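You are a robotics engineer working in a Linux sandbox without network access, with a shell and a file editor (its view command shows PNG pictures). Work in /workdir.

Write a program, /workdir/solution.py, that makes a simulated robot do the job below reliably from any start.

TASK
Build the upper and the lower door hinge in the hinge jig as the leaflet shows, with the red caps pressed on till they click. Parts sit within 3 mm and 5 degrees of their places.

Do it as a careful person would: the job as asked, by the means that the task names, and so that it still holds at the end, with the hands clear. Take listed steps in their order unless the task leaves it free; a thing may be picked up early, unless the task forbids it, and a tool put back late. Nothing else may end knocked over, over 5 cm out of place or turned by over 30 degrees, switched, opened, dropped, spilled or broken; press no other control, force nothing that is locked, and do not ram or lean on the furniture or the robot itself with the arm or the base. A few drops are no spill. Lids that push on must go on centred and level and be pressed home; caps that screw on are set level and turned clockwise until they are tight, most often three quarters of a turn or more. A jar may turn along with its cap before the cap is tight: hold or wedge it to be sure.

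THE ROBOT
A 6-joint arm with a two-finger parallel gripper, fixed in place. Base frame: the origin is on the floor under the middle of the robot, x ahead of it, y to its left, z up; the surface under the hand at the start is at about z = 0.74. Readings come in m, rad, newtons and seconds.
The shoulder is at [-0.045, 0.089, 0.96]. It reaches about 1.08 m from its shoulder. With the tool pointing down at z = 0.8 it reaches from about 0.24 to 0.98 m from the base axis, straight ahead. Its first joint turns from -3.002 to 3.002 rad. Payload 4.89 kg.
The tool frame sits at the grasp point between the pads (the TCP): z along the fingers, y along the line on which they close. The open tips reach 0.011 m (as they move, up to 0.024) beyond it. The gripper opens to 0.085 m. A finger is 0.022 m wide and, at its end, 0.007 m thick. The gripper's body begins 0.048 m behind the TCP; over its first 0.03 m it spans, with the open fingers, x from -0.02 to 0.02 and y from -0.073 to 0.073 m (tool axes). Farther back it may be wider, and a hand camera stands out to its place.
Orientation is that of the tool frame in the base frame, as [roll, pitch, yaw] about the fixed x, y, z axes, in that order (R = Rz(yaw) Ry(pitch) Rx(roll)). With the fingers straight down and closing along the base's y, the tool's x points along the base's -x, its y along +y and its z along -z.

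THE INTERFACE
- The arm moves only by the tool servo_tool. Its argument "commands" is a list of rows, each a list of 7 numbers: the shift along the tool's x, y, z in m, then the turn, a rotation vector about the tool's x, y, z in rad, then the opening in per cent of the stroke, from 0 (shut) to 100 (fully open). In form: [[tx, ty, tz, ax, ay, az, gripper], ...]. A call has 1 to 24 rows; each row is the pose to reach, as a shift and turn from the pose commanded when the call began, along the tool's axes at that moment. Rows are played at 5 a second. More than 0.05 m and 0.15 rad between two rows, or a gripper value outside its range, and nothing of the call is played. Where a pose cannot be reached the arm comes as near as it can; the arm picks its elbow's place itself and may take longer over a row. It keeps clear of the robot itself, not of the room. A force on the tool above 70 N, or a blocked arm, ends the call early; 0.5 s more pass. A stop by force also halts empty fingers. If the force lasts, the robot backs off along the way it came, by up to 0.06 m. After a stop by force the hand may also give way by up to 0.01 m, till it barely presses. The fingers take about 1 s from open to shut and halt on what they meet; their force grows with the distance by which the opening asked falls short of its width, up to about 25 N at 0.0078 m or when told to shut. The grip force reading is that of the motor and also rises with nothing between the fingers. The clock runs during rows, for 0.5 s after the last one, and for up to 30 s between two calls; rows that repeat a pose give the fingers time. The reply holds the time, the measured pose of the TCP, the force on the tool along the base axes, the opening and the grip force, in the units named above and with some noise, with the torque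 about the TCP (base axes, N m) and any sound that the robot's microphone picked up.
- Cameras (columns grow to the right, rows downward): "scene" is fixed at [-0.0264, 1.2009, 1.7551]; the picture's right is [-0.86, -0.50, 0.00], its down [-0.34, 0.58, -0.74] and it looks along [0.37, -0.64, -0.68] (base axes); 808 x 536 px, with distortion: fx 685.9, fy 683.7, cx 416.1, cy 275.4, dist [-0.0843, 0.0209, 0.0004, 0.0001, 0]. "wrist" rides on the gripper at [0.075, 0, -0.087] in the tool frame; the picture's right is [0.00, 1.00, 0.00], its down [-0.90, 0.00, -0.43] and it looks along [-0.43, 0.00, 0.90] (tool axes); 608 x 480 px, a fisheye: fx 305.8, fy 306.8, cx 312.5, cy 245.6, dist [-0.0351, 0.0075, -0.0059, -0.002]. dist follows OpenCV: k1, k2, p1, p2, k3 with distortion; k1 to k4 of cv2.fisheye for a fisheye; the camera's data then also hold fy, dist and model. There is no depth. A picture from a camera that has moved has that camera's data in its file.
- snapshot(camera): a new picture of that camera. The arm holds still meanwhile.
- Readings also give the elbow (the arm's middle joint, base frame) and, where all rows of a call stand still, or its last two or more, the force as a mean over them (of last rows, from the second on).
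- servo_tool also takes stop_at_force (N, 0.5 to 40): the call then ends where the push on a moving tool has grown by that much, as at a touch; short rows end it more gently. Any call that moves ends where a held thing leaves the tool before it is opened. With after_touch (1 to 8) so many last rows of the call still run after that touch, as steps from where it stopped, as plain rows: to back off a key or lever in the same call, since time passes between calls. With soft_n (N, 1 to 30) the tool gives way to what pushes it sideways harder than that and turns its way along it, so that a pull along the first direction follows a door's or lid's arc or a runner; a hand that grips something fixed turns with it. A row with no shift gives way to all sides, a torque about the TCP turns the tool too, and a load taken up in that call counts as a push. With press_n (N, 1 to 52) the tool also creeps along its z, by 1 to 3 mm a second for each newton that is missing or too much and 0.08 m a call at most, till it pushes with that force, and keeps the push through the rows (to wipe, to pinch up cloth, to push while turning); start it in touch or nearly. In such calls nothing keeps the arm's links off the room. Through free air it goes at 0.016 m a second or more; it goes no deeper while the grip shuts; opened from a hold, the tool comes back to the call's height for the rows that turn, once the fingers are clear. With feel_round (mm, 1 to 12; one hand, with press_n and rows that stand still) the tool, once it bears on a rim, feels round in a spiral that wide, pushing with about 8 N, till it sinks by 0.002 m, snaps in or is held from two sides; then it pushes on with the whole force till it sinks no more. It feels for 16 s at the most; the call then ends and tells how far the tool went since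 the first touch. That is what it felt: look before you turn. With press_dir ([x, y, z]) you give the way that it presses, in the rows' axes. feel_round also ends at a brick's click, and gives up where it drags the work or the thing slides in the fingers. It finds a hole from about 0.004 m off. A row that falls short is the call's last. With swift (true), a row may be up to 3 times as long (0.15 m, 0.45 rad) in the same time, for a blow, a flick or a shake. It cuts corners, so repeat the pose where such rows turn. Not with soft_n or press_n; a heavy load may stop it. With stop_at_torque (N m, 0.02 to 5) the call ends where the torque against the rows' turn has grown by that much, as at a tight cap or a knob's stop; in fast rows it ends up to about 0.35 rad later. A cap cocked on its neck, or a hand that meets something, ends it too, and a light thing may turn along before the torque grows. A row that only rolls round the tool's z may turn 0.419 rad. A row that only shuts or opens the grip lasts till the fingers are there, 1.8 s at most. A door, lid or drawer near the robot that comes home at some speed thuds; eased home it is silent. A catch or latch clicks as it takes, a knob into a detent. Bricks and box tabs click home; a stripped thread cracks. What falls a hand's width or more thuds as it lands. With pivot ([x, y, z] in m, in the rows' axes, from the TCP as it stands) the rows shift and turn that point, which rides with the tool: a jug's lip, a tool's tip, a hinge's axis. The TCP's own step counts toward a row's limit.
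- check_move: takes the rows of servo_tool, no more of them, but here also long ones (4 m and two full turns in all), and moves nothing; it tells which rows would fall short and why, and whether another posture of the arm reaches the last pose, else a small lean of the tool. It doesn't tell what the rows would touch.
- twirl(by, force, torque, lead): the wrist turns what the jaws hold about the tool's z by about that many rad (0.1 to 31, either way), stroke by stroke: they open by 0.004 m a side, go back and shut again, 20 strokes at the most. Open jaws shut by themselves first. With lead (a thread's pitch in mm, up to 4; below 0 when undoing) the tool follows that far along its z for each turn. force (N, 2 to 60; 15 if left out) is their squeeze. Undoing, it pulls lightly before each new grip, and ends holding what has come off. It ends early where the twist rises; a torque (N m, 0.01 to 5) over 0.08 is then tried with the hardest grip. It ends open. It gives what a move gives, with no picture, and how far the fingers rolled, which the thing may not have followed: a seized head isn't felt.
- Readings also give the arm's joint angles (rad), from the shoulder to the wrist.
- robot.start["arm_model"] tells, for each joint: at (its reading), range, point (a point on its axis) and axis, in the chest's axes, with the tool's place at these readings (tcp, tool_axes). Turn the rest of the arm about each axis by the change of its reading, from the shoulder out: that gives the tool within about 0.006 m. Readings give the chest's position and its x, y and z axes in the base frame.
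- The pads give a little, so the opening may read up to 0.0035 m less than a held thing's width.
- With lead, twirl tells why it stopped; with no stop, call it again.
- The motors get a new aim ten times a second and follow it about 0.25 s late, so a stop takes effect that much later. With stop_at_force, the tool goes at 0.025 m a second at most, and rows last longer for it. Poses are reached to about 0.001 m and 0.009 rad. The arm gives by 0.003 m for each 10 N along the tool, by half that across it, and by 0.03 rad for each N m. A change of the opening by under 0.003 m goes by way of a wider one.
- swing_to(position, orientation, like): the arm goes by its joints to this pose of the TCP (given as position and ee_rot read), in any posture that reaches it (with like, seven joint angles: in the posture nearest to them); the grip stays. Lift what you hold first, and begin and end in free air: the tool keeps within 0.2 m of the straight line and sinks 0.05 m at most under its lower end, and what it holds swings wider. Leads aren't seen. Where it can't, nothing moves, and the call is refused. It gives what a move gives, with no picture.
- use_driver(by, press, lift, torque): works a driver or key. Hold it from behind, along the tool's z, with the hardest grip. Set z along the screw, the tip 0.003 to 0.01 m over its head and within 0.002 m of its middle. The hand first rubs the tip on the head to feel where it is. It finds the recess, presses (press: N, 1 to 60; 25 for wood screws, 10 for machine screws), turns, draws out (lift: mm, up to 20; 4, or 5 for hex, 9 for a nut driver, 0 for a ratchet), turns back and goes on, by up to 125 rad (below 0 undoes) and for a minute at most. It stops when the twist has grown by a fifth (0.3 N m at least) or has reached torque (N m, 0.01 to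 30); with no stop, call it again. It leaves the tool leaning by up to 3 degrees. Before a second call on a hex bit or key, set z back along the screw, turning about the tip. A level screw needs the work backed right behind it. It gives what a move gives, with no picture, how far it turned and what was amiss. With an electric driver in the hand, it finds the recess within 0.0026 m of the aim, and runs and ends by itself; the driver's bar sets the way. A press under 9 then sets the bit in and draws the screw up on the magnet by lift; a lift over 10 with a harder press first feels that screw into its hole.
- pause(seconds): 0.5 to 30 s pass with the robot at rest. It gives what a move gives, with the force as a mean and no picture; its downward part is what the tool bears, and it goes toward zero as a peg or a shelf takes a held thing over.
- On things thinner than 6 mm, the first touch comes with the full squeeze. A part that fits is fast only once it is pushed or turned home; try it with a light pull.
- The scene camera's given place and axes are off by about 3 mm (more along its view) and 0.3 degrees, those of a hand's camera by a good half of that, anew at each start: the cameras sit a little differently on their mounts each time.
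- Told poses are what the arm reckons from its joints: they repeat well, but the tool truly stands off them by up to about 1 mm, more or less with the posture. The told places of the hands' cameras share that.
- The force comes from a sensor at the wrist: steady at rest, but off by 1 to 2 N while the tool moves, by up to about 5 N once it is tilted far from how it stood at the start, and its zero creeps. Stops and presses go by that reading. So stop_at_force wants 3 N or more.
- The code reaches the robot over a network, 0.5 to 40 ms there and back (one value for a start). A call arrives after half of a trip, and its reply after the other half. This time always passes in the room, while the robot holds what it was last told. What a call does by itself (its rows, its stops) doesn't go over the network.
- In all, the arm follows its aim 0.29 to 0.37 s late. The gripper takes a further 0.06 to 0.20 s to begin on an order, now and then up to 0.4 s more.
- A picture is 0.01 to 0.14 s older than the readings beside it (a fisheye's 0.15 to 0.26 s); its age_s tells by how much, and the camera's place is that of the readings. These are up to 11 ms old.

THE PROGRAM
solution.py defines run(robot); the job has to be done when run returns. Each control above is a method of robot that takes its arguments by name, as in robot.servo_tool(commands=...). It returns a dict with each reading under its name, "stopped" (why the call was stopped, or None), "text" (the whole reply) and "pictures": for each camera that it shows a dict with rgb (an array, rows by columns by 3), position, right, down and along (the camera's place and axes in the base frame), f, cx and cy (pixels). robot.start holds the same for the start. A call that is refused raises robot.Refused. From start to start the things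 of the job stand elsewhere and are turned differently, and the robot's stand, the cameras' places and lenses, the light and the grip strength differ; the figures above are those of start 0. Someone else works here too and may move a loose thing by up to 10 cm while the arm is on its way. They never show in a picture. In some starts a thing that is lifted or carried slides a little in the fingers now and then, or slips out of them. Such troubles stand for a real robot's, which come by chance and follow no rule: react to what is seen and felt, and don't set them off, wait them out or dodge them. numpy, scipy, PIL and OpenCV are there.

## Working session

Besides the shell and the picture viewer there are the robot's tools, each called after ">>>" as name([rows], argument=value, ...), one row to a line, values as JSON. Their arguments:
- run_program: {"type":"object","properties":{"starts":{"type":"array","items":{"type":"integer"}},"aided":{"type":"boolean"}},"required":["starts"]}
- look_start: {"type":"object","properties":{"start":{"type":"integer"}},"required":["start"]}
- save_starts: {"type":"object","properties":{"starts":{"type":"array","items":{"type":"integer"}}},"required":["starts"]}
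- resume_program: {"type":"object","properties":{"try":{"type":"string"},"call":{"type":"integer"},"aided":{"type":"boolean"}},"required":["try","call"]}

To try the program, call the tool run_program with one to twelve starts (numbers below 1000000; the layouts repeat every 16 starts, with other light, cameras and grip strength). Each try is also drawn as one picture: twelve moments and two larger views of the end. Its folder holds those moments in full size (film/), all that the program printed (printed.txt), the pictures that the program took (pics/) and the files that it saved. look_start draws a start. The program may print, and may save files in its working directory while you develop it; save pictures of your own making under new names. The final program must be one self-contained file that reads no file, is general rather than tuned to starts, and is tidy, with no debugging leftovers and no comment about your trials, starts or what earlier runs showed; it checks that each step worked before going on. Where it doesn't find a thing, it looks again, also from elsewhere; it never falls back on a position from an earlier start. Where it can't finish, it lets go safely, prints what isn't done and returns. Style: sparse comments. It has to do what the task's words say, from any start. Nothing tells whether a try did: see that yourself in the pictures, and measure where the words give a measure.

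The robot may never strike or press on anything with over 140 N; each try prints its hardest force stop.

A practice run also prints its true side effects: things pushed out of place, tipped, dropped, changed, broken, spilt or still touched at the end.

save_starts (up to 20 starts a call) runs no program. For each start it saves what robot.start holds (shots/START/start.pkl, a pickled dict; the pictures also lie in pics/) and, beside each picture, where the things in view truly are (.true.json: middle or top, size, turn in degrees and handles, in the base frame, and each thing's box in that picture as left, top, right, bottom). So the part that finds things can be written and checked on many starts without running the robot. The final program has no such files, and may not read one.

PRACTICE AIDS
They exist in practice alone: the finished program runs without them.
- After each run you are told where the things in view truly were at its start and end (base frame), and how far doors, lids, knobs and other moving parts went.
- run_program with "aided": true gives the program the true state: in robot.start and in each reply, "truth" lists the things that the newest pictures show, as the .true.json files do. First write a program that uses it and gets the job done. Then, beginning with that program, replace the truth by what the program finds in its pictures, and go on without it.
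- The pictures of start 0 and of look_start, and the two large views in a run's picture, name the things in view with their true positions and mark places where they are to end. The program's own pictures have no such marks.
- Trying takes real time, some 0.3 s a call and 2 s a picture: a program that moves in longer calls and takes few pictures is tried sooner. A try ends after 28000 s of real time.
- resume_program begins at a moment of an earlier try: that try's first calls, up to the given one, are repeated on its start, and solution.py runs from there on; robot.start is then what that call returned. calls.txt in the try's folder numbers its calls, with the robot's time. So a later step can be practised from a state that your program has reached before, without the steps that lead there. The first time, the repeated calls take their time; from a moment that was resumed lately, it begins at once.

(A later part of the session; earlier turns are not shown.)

View /workdir/tmp/m0.png

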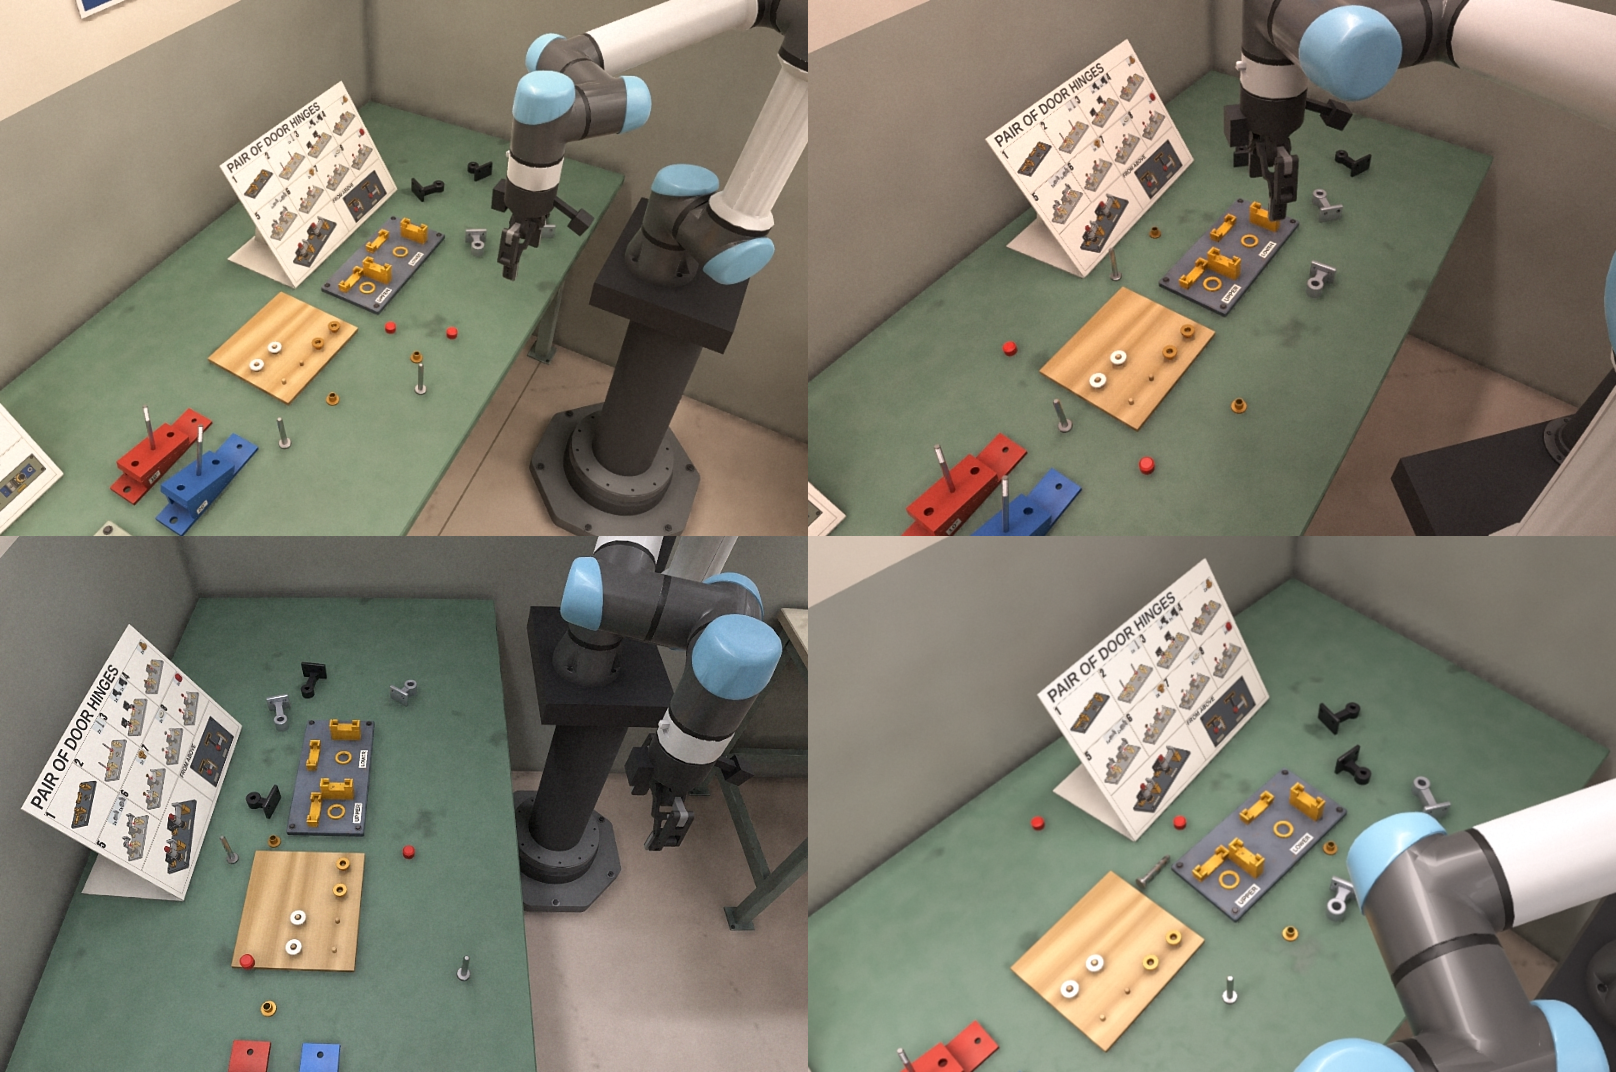

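View /workdir/tmp/m1.png

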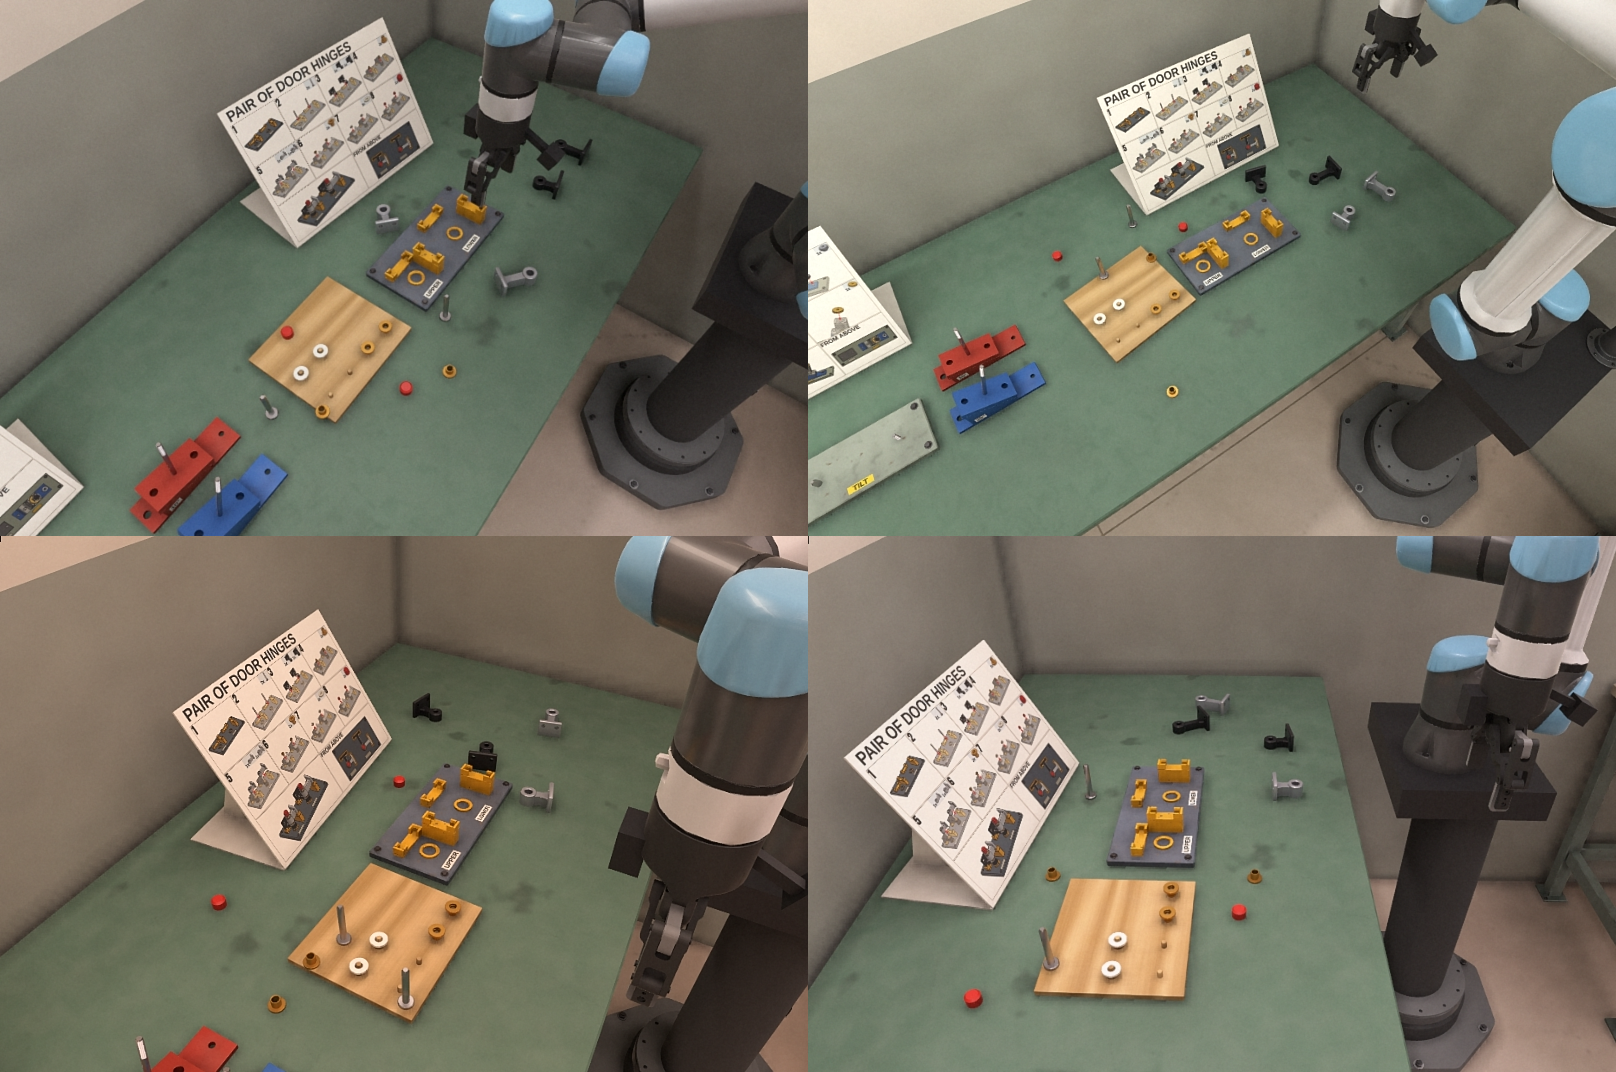

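View /workdir/tmp/m2.png

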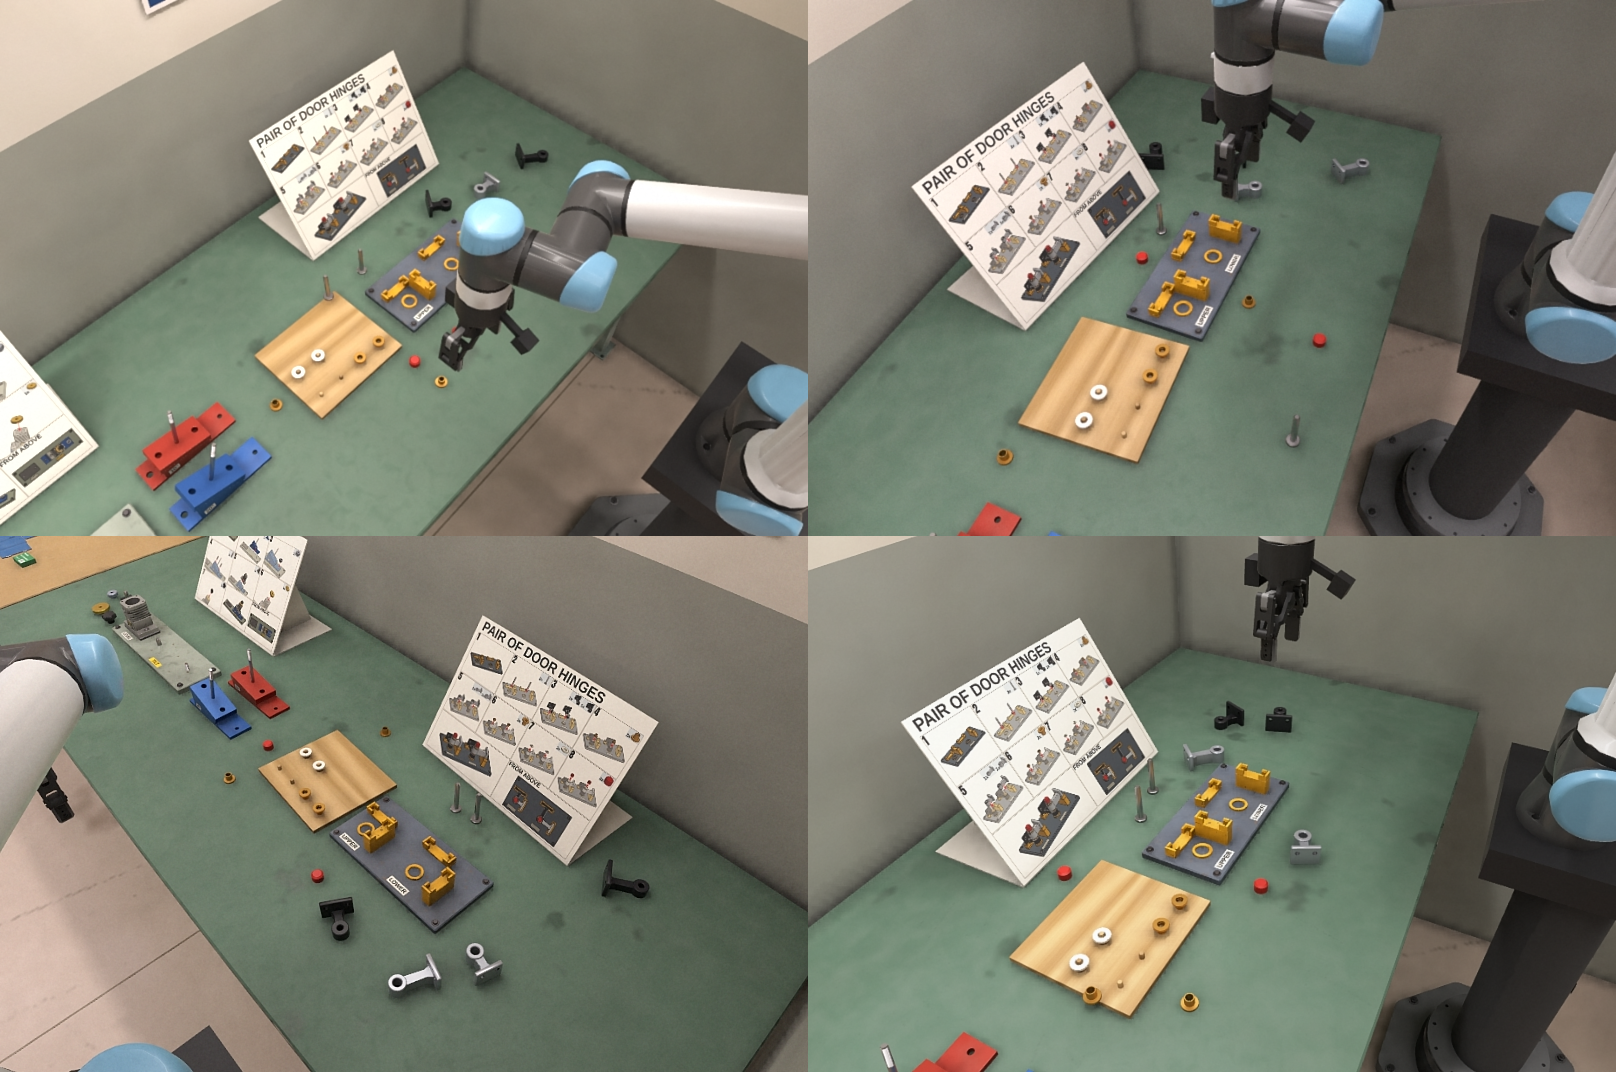

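View /workdir/tmp/m3.png

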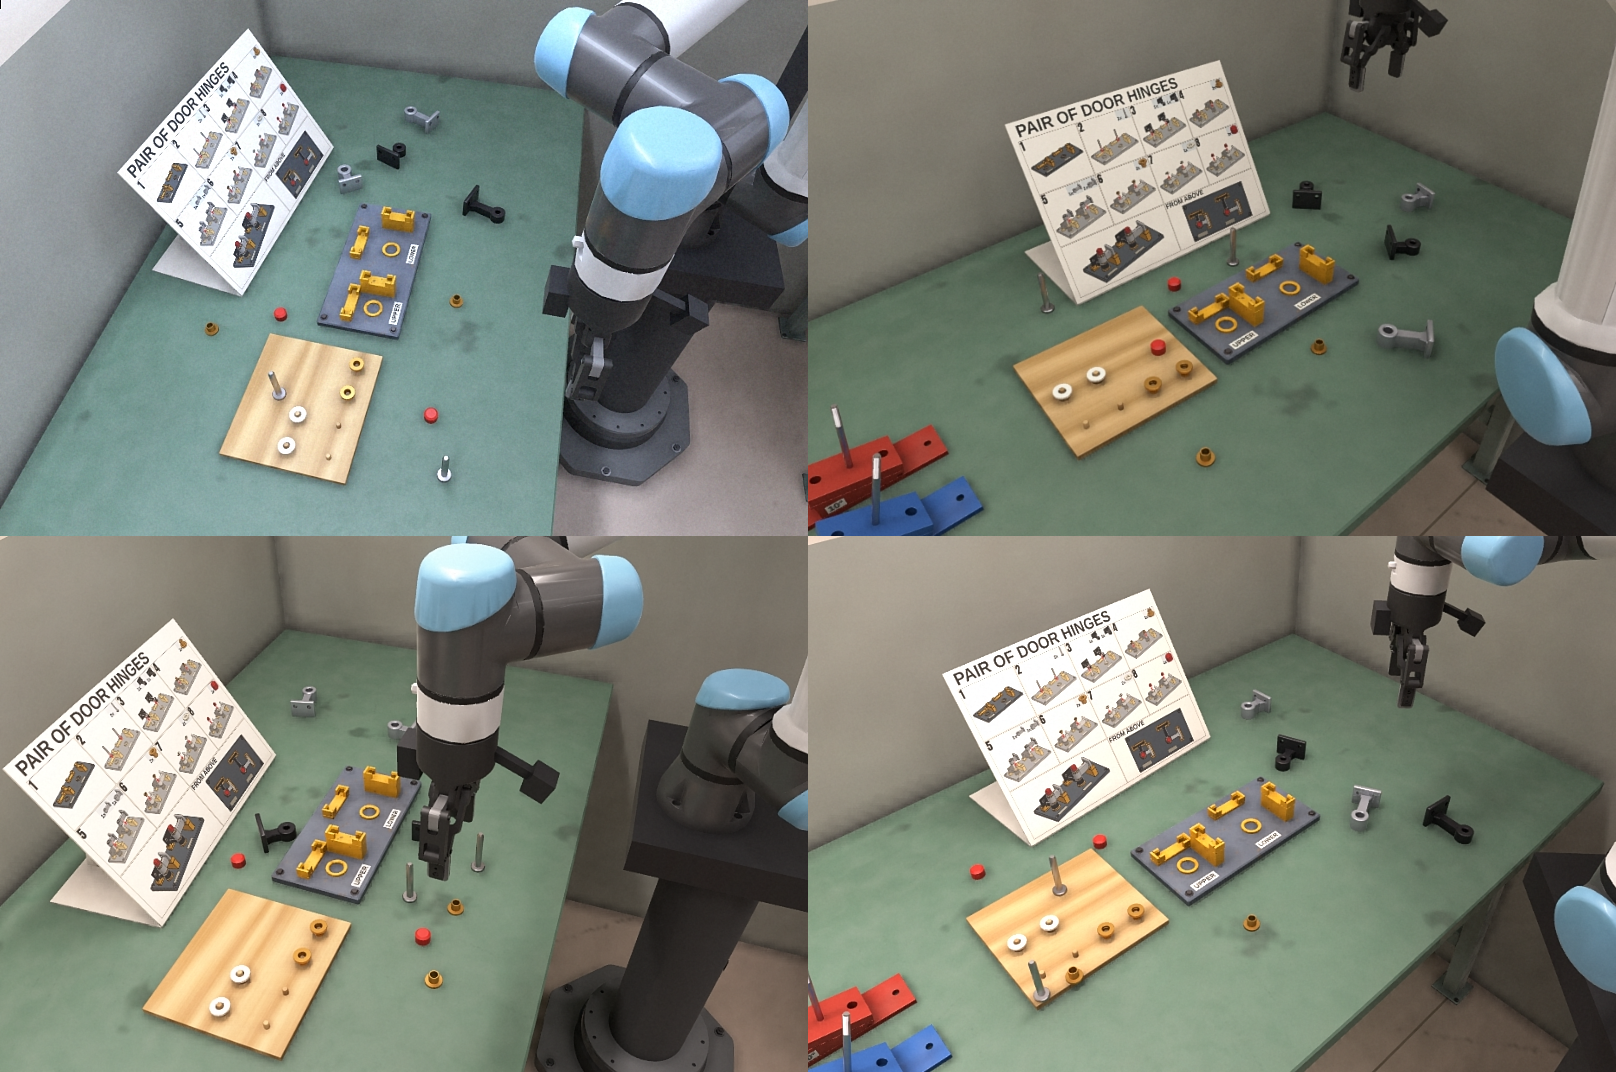

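```bash
cd /workdir; cat > solution.py <<'E'
import numpy as np, pickle
from scipy.spatial.transform import Rotation as Rot

def down(yaw, tilt=0.0):
    R = Rot.from_euler('z', yaw).as_matrix() @ np.diag([-1.0, 1, -1])
    return R @ Rot.from_euler('y', tilt).as_matrix()

def run(robot):
    st = {'r': robot.start}
    log = []
    def go(p, R, g=100):
        for it in range(2):
            r = st['r']
            p0 = np.array(r['position']); R0 = Rot.from_euler('xyz', r['ee_rot']).as_matrix()
            d = R0.T @ (np.array(p) - p0); w = Rot.from_matrix(R0.T @ R).as_rotvec()
            n = int(max(np.linalg.norm(d) / 0.045, np.linalg.norm(w) / 0.14)) + 1
            if it and n == 1: break
            k = min(n, 22)
            rows = [[*(d * i / n), *(w * i / n), g] for i in range(1, k + 1)]
            rows += [rows[-1]] * 2
            st['r'] = robot.servo_tool(commands=rows)
        print(st['r']['text'], list(st['r'].get('pictures', {}).keys()))
    def snap():
        r = robot.snapshot(camera='wrist')
        print(r.keys())
        log.append(r)
    def cam_at(c, yaw, tilt):
        R = down(yaw, tilt)
        go(np.array(c) - R @ np.array([0.075, 0, -0.087]), R)
        snap()
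    print(robot.start.get('truth'))
    cam_at([0.55, 0.2, 1.05], 0, -0.45)
    cam_at([0.66, 0.28, 1.0], 0, -0.45)
    cam_at([0.66, 0.12, 1.0], 0, -0.45)
    cam_at([0.55, 0.22, 1.0], 0, 0)
    cam_at([0.55, 0.22, 0.93], 0, 0)
    cam_at([0.58, 0.22, 0.95], 0, 0.3)
    cam_at([0.44, 0.09, 0.9], 0, 0)
    cam_at([0.60, -0.05, 0.9], 0, 0)
    cam_at([0.58, 0.55, 0.9], 0, 0)
    cam_at([0.35, 0.43, 0.93], 0, 0)
    pickle.dump(log, open('log.pkl', 'wb'))
E
```

```text
(no output)
```

>>> run_program(starts=[0], aided=true)

```text
start 0: the program ran to its end; ended at 22 s after 20 calls; force stops 0; side effects: none; picture: runs/002_start0/film.png
truly, at the start (base frame, m): hinge pin middle [0.499, 0.728, 0.777], turned -43.0 degrees; short hinge bracket middle [0.581, -0.184, 0.76], turned 66.0 degrees; short hinge leaf middle [0.447, 0.091, 0.758], turned -147.0 degrees; flanged bush middle [0.4, 0.445, 0.748], turned 130.0 degrees; flanged bush middle [0.575, 0.523, 0.758], turned -92.0 degrees; nylon washer middle [0.643, 0.625, 0.761], turned -92.0 degrees; hinge pin middle [0.355, 0.508, 0.777], turned -76.0 degrees; long hinge bracket middle [0.645, -0.048, 0.76], turned -31.0 degrees; long hinge leaf middle [0.347, -0.055, 0.758], turned 30.0 degrees; flanged bush middle [0.482, 0.608, 0.748], turned 30.0 degrees; flanged bush middle [0.573, 0.471, 0.758], turned -92.0 degrees; nylon washer middle [0.641, 0.573, 0.761], turned -92.0 degrees; red locking cap middle [0.37, 0.357, 0.748], turned -172.0 degrees; red locking cap middle [0.483, 0.406, 0.748], turned -97.0 degrees
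truly, at the end (base frame, m): hinge pin middle [0.499, 0.728, 0.777], turned -43.0 degrees; short hinge bracket middle [0.581, -0.184, 0.76], turned 66.0 degrees; short hinge leaf middle [0.447, 0.091, 0.758], turned -147.0 degrees; flanged bush middle [0.4, 0.445, 0.748], turned 130.0 degrees; flanged bush middle [0.575, 0.523, 0.758], turned -92.0 degrees; nylon washer middle [0.643, 0.625, 0.761], turned -92.0 degrees; hinge pin middle [0.355, 0.508, 0.777], turned -76.0 degrees; long hinge bracket middle [0.645, -0.048, 0.76], turned -31.0 degrees; long hinge leaf middle [0.347, -0.055, 0.758], turned 30.0 degrees; flanged bush middle [0.482, 0.608, 0.748], turned 30.0 degrees; flanged bush middle [0.573, 0.471, 0.758], turned -92.0 degrees; nylon washer middle [0.641, 0.573, 0.761], turned -92.0 degrees; red locking cap middle [0.37, 0.357, 0.748], turned -172.0 degrees; red locking cap middle [0.483, 0.406, 0.748], turned -97.0 degrees; peg board middle [0.64, 0.547, 0.753], turned -92.0 degrees; leaflet middle [0.816, 0.197, 0.873], turned -90.0 degrees
-0.4, 0.9, -0.2]
mean force: [-0.4, 0.37, -0.02]
torque: [-0.14, -0.06, 0.01]
finger_gap: 0.0853
grip_force: 0.1
joint angles: [0.131, 0.583, 0.0, 1.552, 1.836, 1.527, 0.127]
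elbow: [0.291, 0.0378, 1.315]
joints allow a turn about the tool's z of: [2.793, -3.142]
chest position: [-0.0001, -0.0001, 0.96]
chest axes: [[1.0, 0.0, 0.0], [0.0, 1.0, 0.0], [0.0, 0.0, 1.0]] []
dict_keys(['stopped', 'text', 'taken', 'truth', 'pictures'])
t: 13.9
position: [0.5149, 0.0898, 0.8135]
ee_rot: [-3.136, -0.002, 3.138]
force: [0.0, 0.2, -0.2]
mean force: [-0.07, -0.22, -0.09]
torque: [-0.04, -0.02, 0.0]
finger_gap: 0.0853
grip_force: 0.2
joint angles: [-0.096, 0.264, 0.0, 2.239, 2.503, 1.576, -0.093]
elbow: [0.171, -0.0041, 1.37]
joints allow a turn about the tool's z of: [3.142, -2.967]
chest position: [-0.0001, -0.0001, 0.96]
chest axes: [[1.0, 0.0, 0.0], [0.0, 1.0, 0.0], [0.0, 0.0, 1.0]] []
dict_keys(['stopped', 'text', 'taken', 'truth', 'pictures'])
t: 16.0
position: [0.6759, -0.0496, 0.8121]
ee_rot: [3.138, -0.002, -3.136]
force: [-0.5, 0.1, 0.5]
mean force: [0.37, -0.28, 0.15]
torque: [-0.02, -0.08, -0.01]
finger_gap: 0.0853
grip_force: 0.0
joint angles: [-0.3, 0.541, 0.0, 1.789, 2.328, 1.569, -0.305]
elbow: [0.2707, -0.0579, 1.324]
joints allow a turn about the tool's z of: [3.316, -2.618]
chest position: [-0.0001, -0.0001, 0.96]
chest axes: [[1.0, 0.0, 0.0], [0.0, 1.0, 0.0], [0.0, 0.0, 1.0]] []
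dict_keys(['stopped', 'text', 'taken', 'truth', 'pictures'])
t: 19.8
position: [0.6549, 0.55, 0.813]
ee_rot: [3.14, 0.003, 3.138]
force: [0.2, 0.2, 0.3]
mean force: [0.33, 0.75, 0.14]
torque: [-0.03, 0.02, 0.0]
finger_gap: 0.0853
grip_force: 0.1
joint angles: [0.579, 0.929, 0.0, 1.063, 1.995, 1.571, 0.583]
elbow: [0.3409, 0.1921, 1.2151]
joints allow a turn about the tool's z of: [2.443, -3.491]
chest position: [-0.0001, -0.0001, 0.96]
chest axes: [[1.0, 0.0001, 0.0], [-0.0001, 1.0, 0.0], [0.0, 0.0, 1.0]] []
dict_keys(['stopped', 'text', 'taken', 'truth', 'pictures'])
t: 22.1
position: [0.4259, 0.4294, 0.8435]
ee_rot: [-3.141, -0.004, -3.137]
force: [-0.1, 0.0, 0.1]
mean force: [-0.63, -0.67, 0.18]
torque: [0.02, -0.01, -0.01]
finger_gap: 0.0853
grip_force: 0.1
joint angles: [0.625, 0.391, 0.0, 1.93, 2.318, 1.567, 0.62]
elbow: [0.1869, 0.0999, 1.353]
joints allow a turn about the tool's z of: [2.443, -3.665]
chest position: [-0.0001, -0.0001, 0.96]
chest axes: [[1.0, 0.0, 0.0], [0.0, 1.0, 0.0], [0.0, 0.0, 1.0]] []
dict_keys(['stopped', 'text', 'taken', 'truth', 'pictures'])
```

```bash
cd /workdir; ls -R runs/002_start0 | head -60; cat runs/002_start0/calls.txt | cut -c1-200 | head -30; head -c 5000 runs/002_start0/printed.txt
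```

```text
runs/002_start0:
calls.txt
film
film.png
log.pkl
pics
printed.txt
solution.py

runs/002_start0/film:
00_0s.png
01_0s.png
02_5s.png
03_5s.png
04_10s.png
05_10s.png
06_16s.png
07_16s.png
08_22s.png
09_22s.png
10_22s.png
11_22s.png

runs/002_start0/pics:
000_scene.json
000_scene.png
000_wrist.json
000_wrist.png
002_wrist.json
002_wrist.png
005_wrist.json
005_wrist.png
007_wrist.json
007_wrist.png
009_wrist.json
009_wrist.png
012_wrist.json
012_wrist.png
014_wrist.json
014_wrist.png
016_wrist.json
016_wrist.png
019_wrist.json
019_wrist.png
021_wrist.json
021_wrist.png
024_wrist.json
024_wrist.png
1 3.3 s servo_tool
2 3.3 s snapshot
3 5.1 s servo_tool
4 5.2 s snapshot
5 7.0 s servo_tool
6 7.0 s snapshot
7 8.9 s servo_tool
8 8.9 s snapshot
9 10.4 s servo_tool
10 10.4 s snapshot
11 12.0 s servo_tool
12 12.0 s snapshot
13 13.9 s servo_tool
14 13.9 s snapshot
15 16.0 s servo_tool
16 16.0 s snapshot
17 19.8 s servo_tool
18 19.9 s snapshot
19 22.1 s servo_tool
20 22.1 s snapshot
[{'name': 'hinge pin', 'centre': [0.499, 0.728, 0.777], 'size': [0.022, 0.021, 0.074], 'yaw': -43.0, 'tilt': 0, 'foot_top_z': [0.74, 0.814]}, {'name': 'short hinge bracket', 'centre': [0.581, -0.184, 0.76], 'size': [0.056, 0.058, 0.04], 'yaw': 66.0, 'tilt': 0, 'foot_top_z': [0.74, 0.78]}, {'name': 'short hinge leaf', 'centre': [0.447, 0.091, 0.758], 'size': [0.048, 0.058, 0.036], 'yaw': -147.0, 'tilt': 0, 'foot_top_z': [0.74, 0.776]}, {'name': 'flanged bush', 'centre': [0.4, 0.445, 0.748], 'size': [0.024, 0.023, 0.016], 'yaw': 130.0, 'tilt': 0, 'foot_top_z': [0.74, 0.756]}, {'name': 'flanged bush', 'centre': [0.575, 0.523, 0.758], 'size': [0.024, 0.023, 0.016], 'yaw': -92.0, 'tilt': 180, 'foot_top_z': [0.75, 0.766]}, {'name': 'nylon washer', 'centre': [0.643, 0.625, 0.761], 'size': [0.026, 0.025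, 0.004], 'yaw': -92.0, 'tilt': 0, 'foot_top_z': [0.759, 0.763]}, {'name': 'hinge pin', 'centre': [0.355, 0.508, 0.777], 'size': [0.022, 0.021, 0.074], 'yaw': -76.0, 'tilt': 0, 'foot_top_z': [0.74, 0.814]}, {'name': 'long hinge bracket', 'centre': [0.645, -0.048, 0.76], 'size': [0.056, 0.078, 0.04], 'yaw': -31.0, 'tilt': 0, 'foot_top_z': [0.74, 0.78]}, {'name': 'long hinge leaf', 'centre': [0.347, -0.055, 0.758], 'size': [0.048, 0.078, 0.036], 'yaw': 30.0, 'tilt': 0, 'foot_top_z': [0.74, 0.776]}, {'name': 'flanged bush', 'centre': [0.482, 0.608, 0.748], 'size': [0.024, 0.023, 0.016], 'yaw': 30.0, 'tilt': 0, 'foot_top_z': [0.74, 0.756]}, {'name': 'flanged bush', 'centre': [0.573, 0.471, 0.758], 'size': [0.024, 0.023, 0.016], 'yaw': -92.0, 'tilt': 180, 'foot_top_z': [0.75, 0.766]}, {'name': 'nylon washer', 'centre': [0.641, 0.573, 0.761], 'size': [0.026, 0.025, 0.004], 'yaw': -92.0, 'tilt': 0, 'foot_top_z': [0.759, 0.763]}, {'name': 'red locking cap', 'centre': [0.37, 0.357, 0.748], 'size': [0.022, 0.021, 0.016], 'yaw': -172.0, 'tilt': 0, 'foot_top_z': [0.74, 0.756]}, {'name': 'red locking cap', 'centre': [0.483, 0.406, 0.748], 'size': [0.022, 0.021, 0.016], 'yaw': -97.0, 'tilt': 0, 'foot_top_z': [0.74, 0.756]}]
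t: 3.3
position: [0.6553, 0.1994, 1.0042]
ee_rot: [3.14, 0.45, 3.141]
force: [0.4, -0.7, 0.6]
mean force: [1.29, -0.78, 0.58]
torque: [0.1, 0.08, 0.1]
finger_gap: 0.0853
grip_force: 0.0
joint angles: [0.129, 0.195, 0.0, 1.904, 2.548, 1.625, 0.117]
elbow: [0.141, 0.018, 1.377]
joints allow a turn about the tool's z of: [2.793, -3.142]
chest position: [-0.0001, -0.0001, 0.96]
chest axes: [[1.0, 0.0, 0.0], [0.0, 1.0, 0.0], [0.0, 0.0, 1.0]] []
dict_keys(['stopped', 'text', 'taken', 'truth', 'pictures'])
t: 5.1
position: [0.7653, 0.2805, 0.9542]
ee_rot: [3.14, 0.45, 3.141]
force: [0.4, -0.9, 0.4]
mean force: [1.21, -0.43, 0.49]
torque: [0.14, 0.07, 0.11]
finger_gap: 0.0853
grip_force: 0.0
joint angles: [0.232, 0.538, 0.0, 1.555, 2.532, 1.669, 0.209]
elbow: [0.27, 0.0571, 1.3248]
joints allow a turn about the tool's z of: [2.793, -3.142]
chest position: [-0.0001, -0.0001, 0.96]
chest axes: [[1.0, 0.0, 0.0], [0.0, 1.0, 0.0], [0.0, 0.0, 1.0]] []
dict_keys(['stopped', 'text', 'taken', 'truth', 'pictures'])
t: 7.0
position: [0.7651, 0.1201, 0.9547]
ee_rot: [3.14, 0.45, 3.141]
force: [0.6, -0.5, 0.2]
mean force: [0.42, -0.96, 0.37]
torque: [0.09, 0.08, 0.08]
finger_gap: 0.0853
grip_force: 0.0
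joint angles: [-0.024, 0.436, 0.0, 1.719, 2.606, 1.557, -0.023]
elbow: [0.2399, 0.003, 1.3452]
joints allow a turn about the tool's z of: [2.967, -2.967]
chest position: [-0.0001, -0.0001, 0.96]
chest axes: [[1.0, 0.0, 0.0], [0.0, 1.0, 0.0], [0.0, 0.0, 1.0]] []
dict_keys(['stopped', 'text', 'taken', 'truth', 'pictures'])
t: 8.9
position: [0.6252, 0.2199, 0.913]
ee_rot: [-3.136, 0.0, -3.14]
force: [0.1, 0.0, 0.2]
mean force: [-0.64, 0.27, -0.36]
torque: [-0.01, 0.0, 0.0]
finger_gap: 0.0853
grip_force: 0.0
joint angles: [0.15, 0.374, 0.0, 1.735, 2.108, 1.576, 0.148]
elbow: [0.212, 0.03, 1.3559]
joints allow a turn about the tool's z of: [2.793, -3.142]
chest position: [-0.0001, -0.0001, 0.96]
chest axes: [[1.0, 0.0, 0.0], [0.0, 1.0, 0.0], [0.0, 0.0, 1.0]] []
dict_keys(['stopped', 'text', 'taken', 'truth', 'pictures'])
t: 10.4
position: [0.6254, 0.2194, 0.8432]
ee_rot: [-3.14, 0.002, -3.14]
force: [0.2, -0.1, 0.2]
mean force: [0.56, 0.15, 0.08]
torque: [0.02, 0.02, 0.02]
finger_gap: 0.0853
grip_force: 0.1
joint angles: [0.148, 0.469, 0.0, 1.805, 2.276, 1.573, 0.147]
elbow: [0.249, 0.0349, 1.3389]
joints allow a turn about the tool's z of: [2.793, -3.142]
chest position: [-0.0001, -0.0001, 0.96]
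chest axes: [[1.0, 0.0, 0.0], [0.0, 1.0, 0.0], [0.0, 0.0, 1.0]] []
dict_keys(['stopped', 'text', 'taken', 'truth', 'pictures'])
t: 12.0
position: [0.6257, 0.2205, 0.8448]
ee_rot: [3.138, -0.3, 3.138]
force: [-0.4, 0.9, -0.2]
mean force: [-0.4, 0.37, -0.02]
torque: [-0.14, -0.06, 0.01]
finger_gap: 0.0853
grip_force: 0.1
joint angles: [0.131, 0.583, 0.0, 1.552, 1.836, 1.527, 0.127]
elbow: [0.291, 0.0378, 1.315]
joints allow a turn about the tool's z of: [2.793, -3.142]
chest position: [-0.0001, -0.0001, 0.96]
chest axes: [[1.0, 0.0, 0.0], [0.0, 1.0
```

View /workdir/runs/002_start0/film.png

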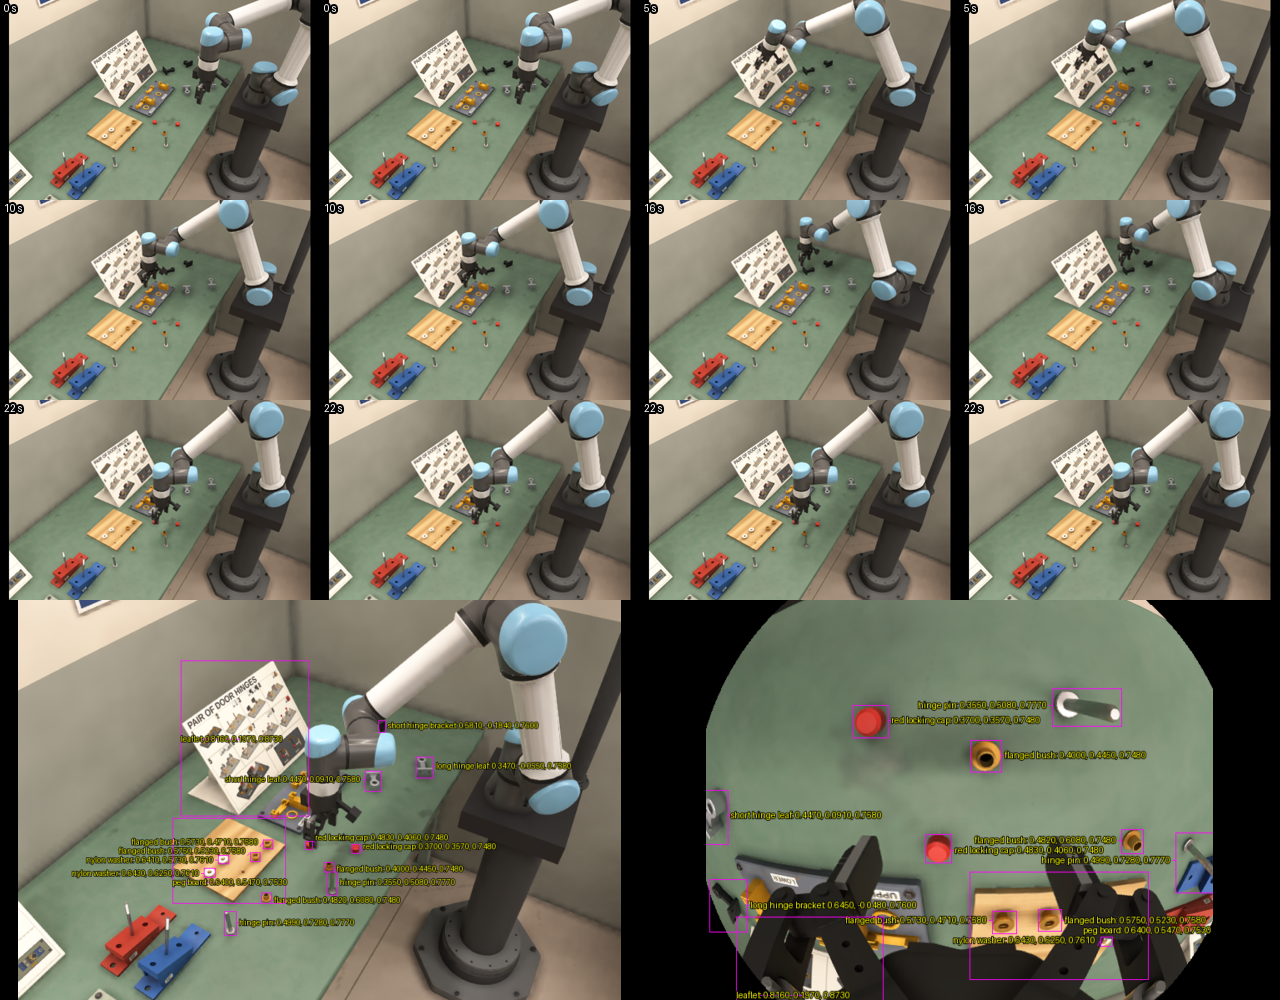

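```bash
cd /workdir; python3 -c "
from PIL import Image
import glob
fs=sorted(glob.glob('runs/002_start0/pics/*wrist.png'))[1:]
im=Image.new('RGB',(1216*1,960*1))
ims=[Image.open(f).rotate(180) for f in fs]
Image.open(fs[1]).rotate(180).resize((1216,960),Image.LANCZOS).save('tmp/a.png')
Image.open(fs[2]).rotate(180).resize((1216,960),Image.LANCZOS).save('tmp/b.png')
im=Image.new('RGB',(608*3,480*2))
for i,k in enumerate([4,5,6,7,8,9]): im.paste(ims[k],((i%3)*608,(i//3)*480))
im.save('tmp/c.png')
"
```

```text
(no output)
```

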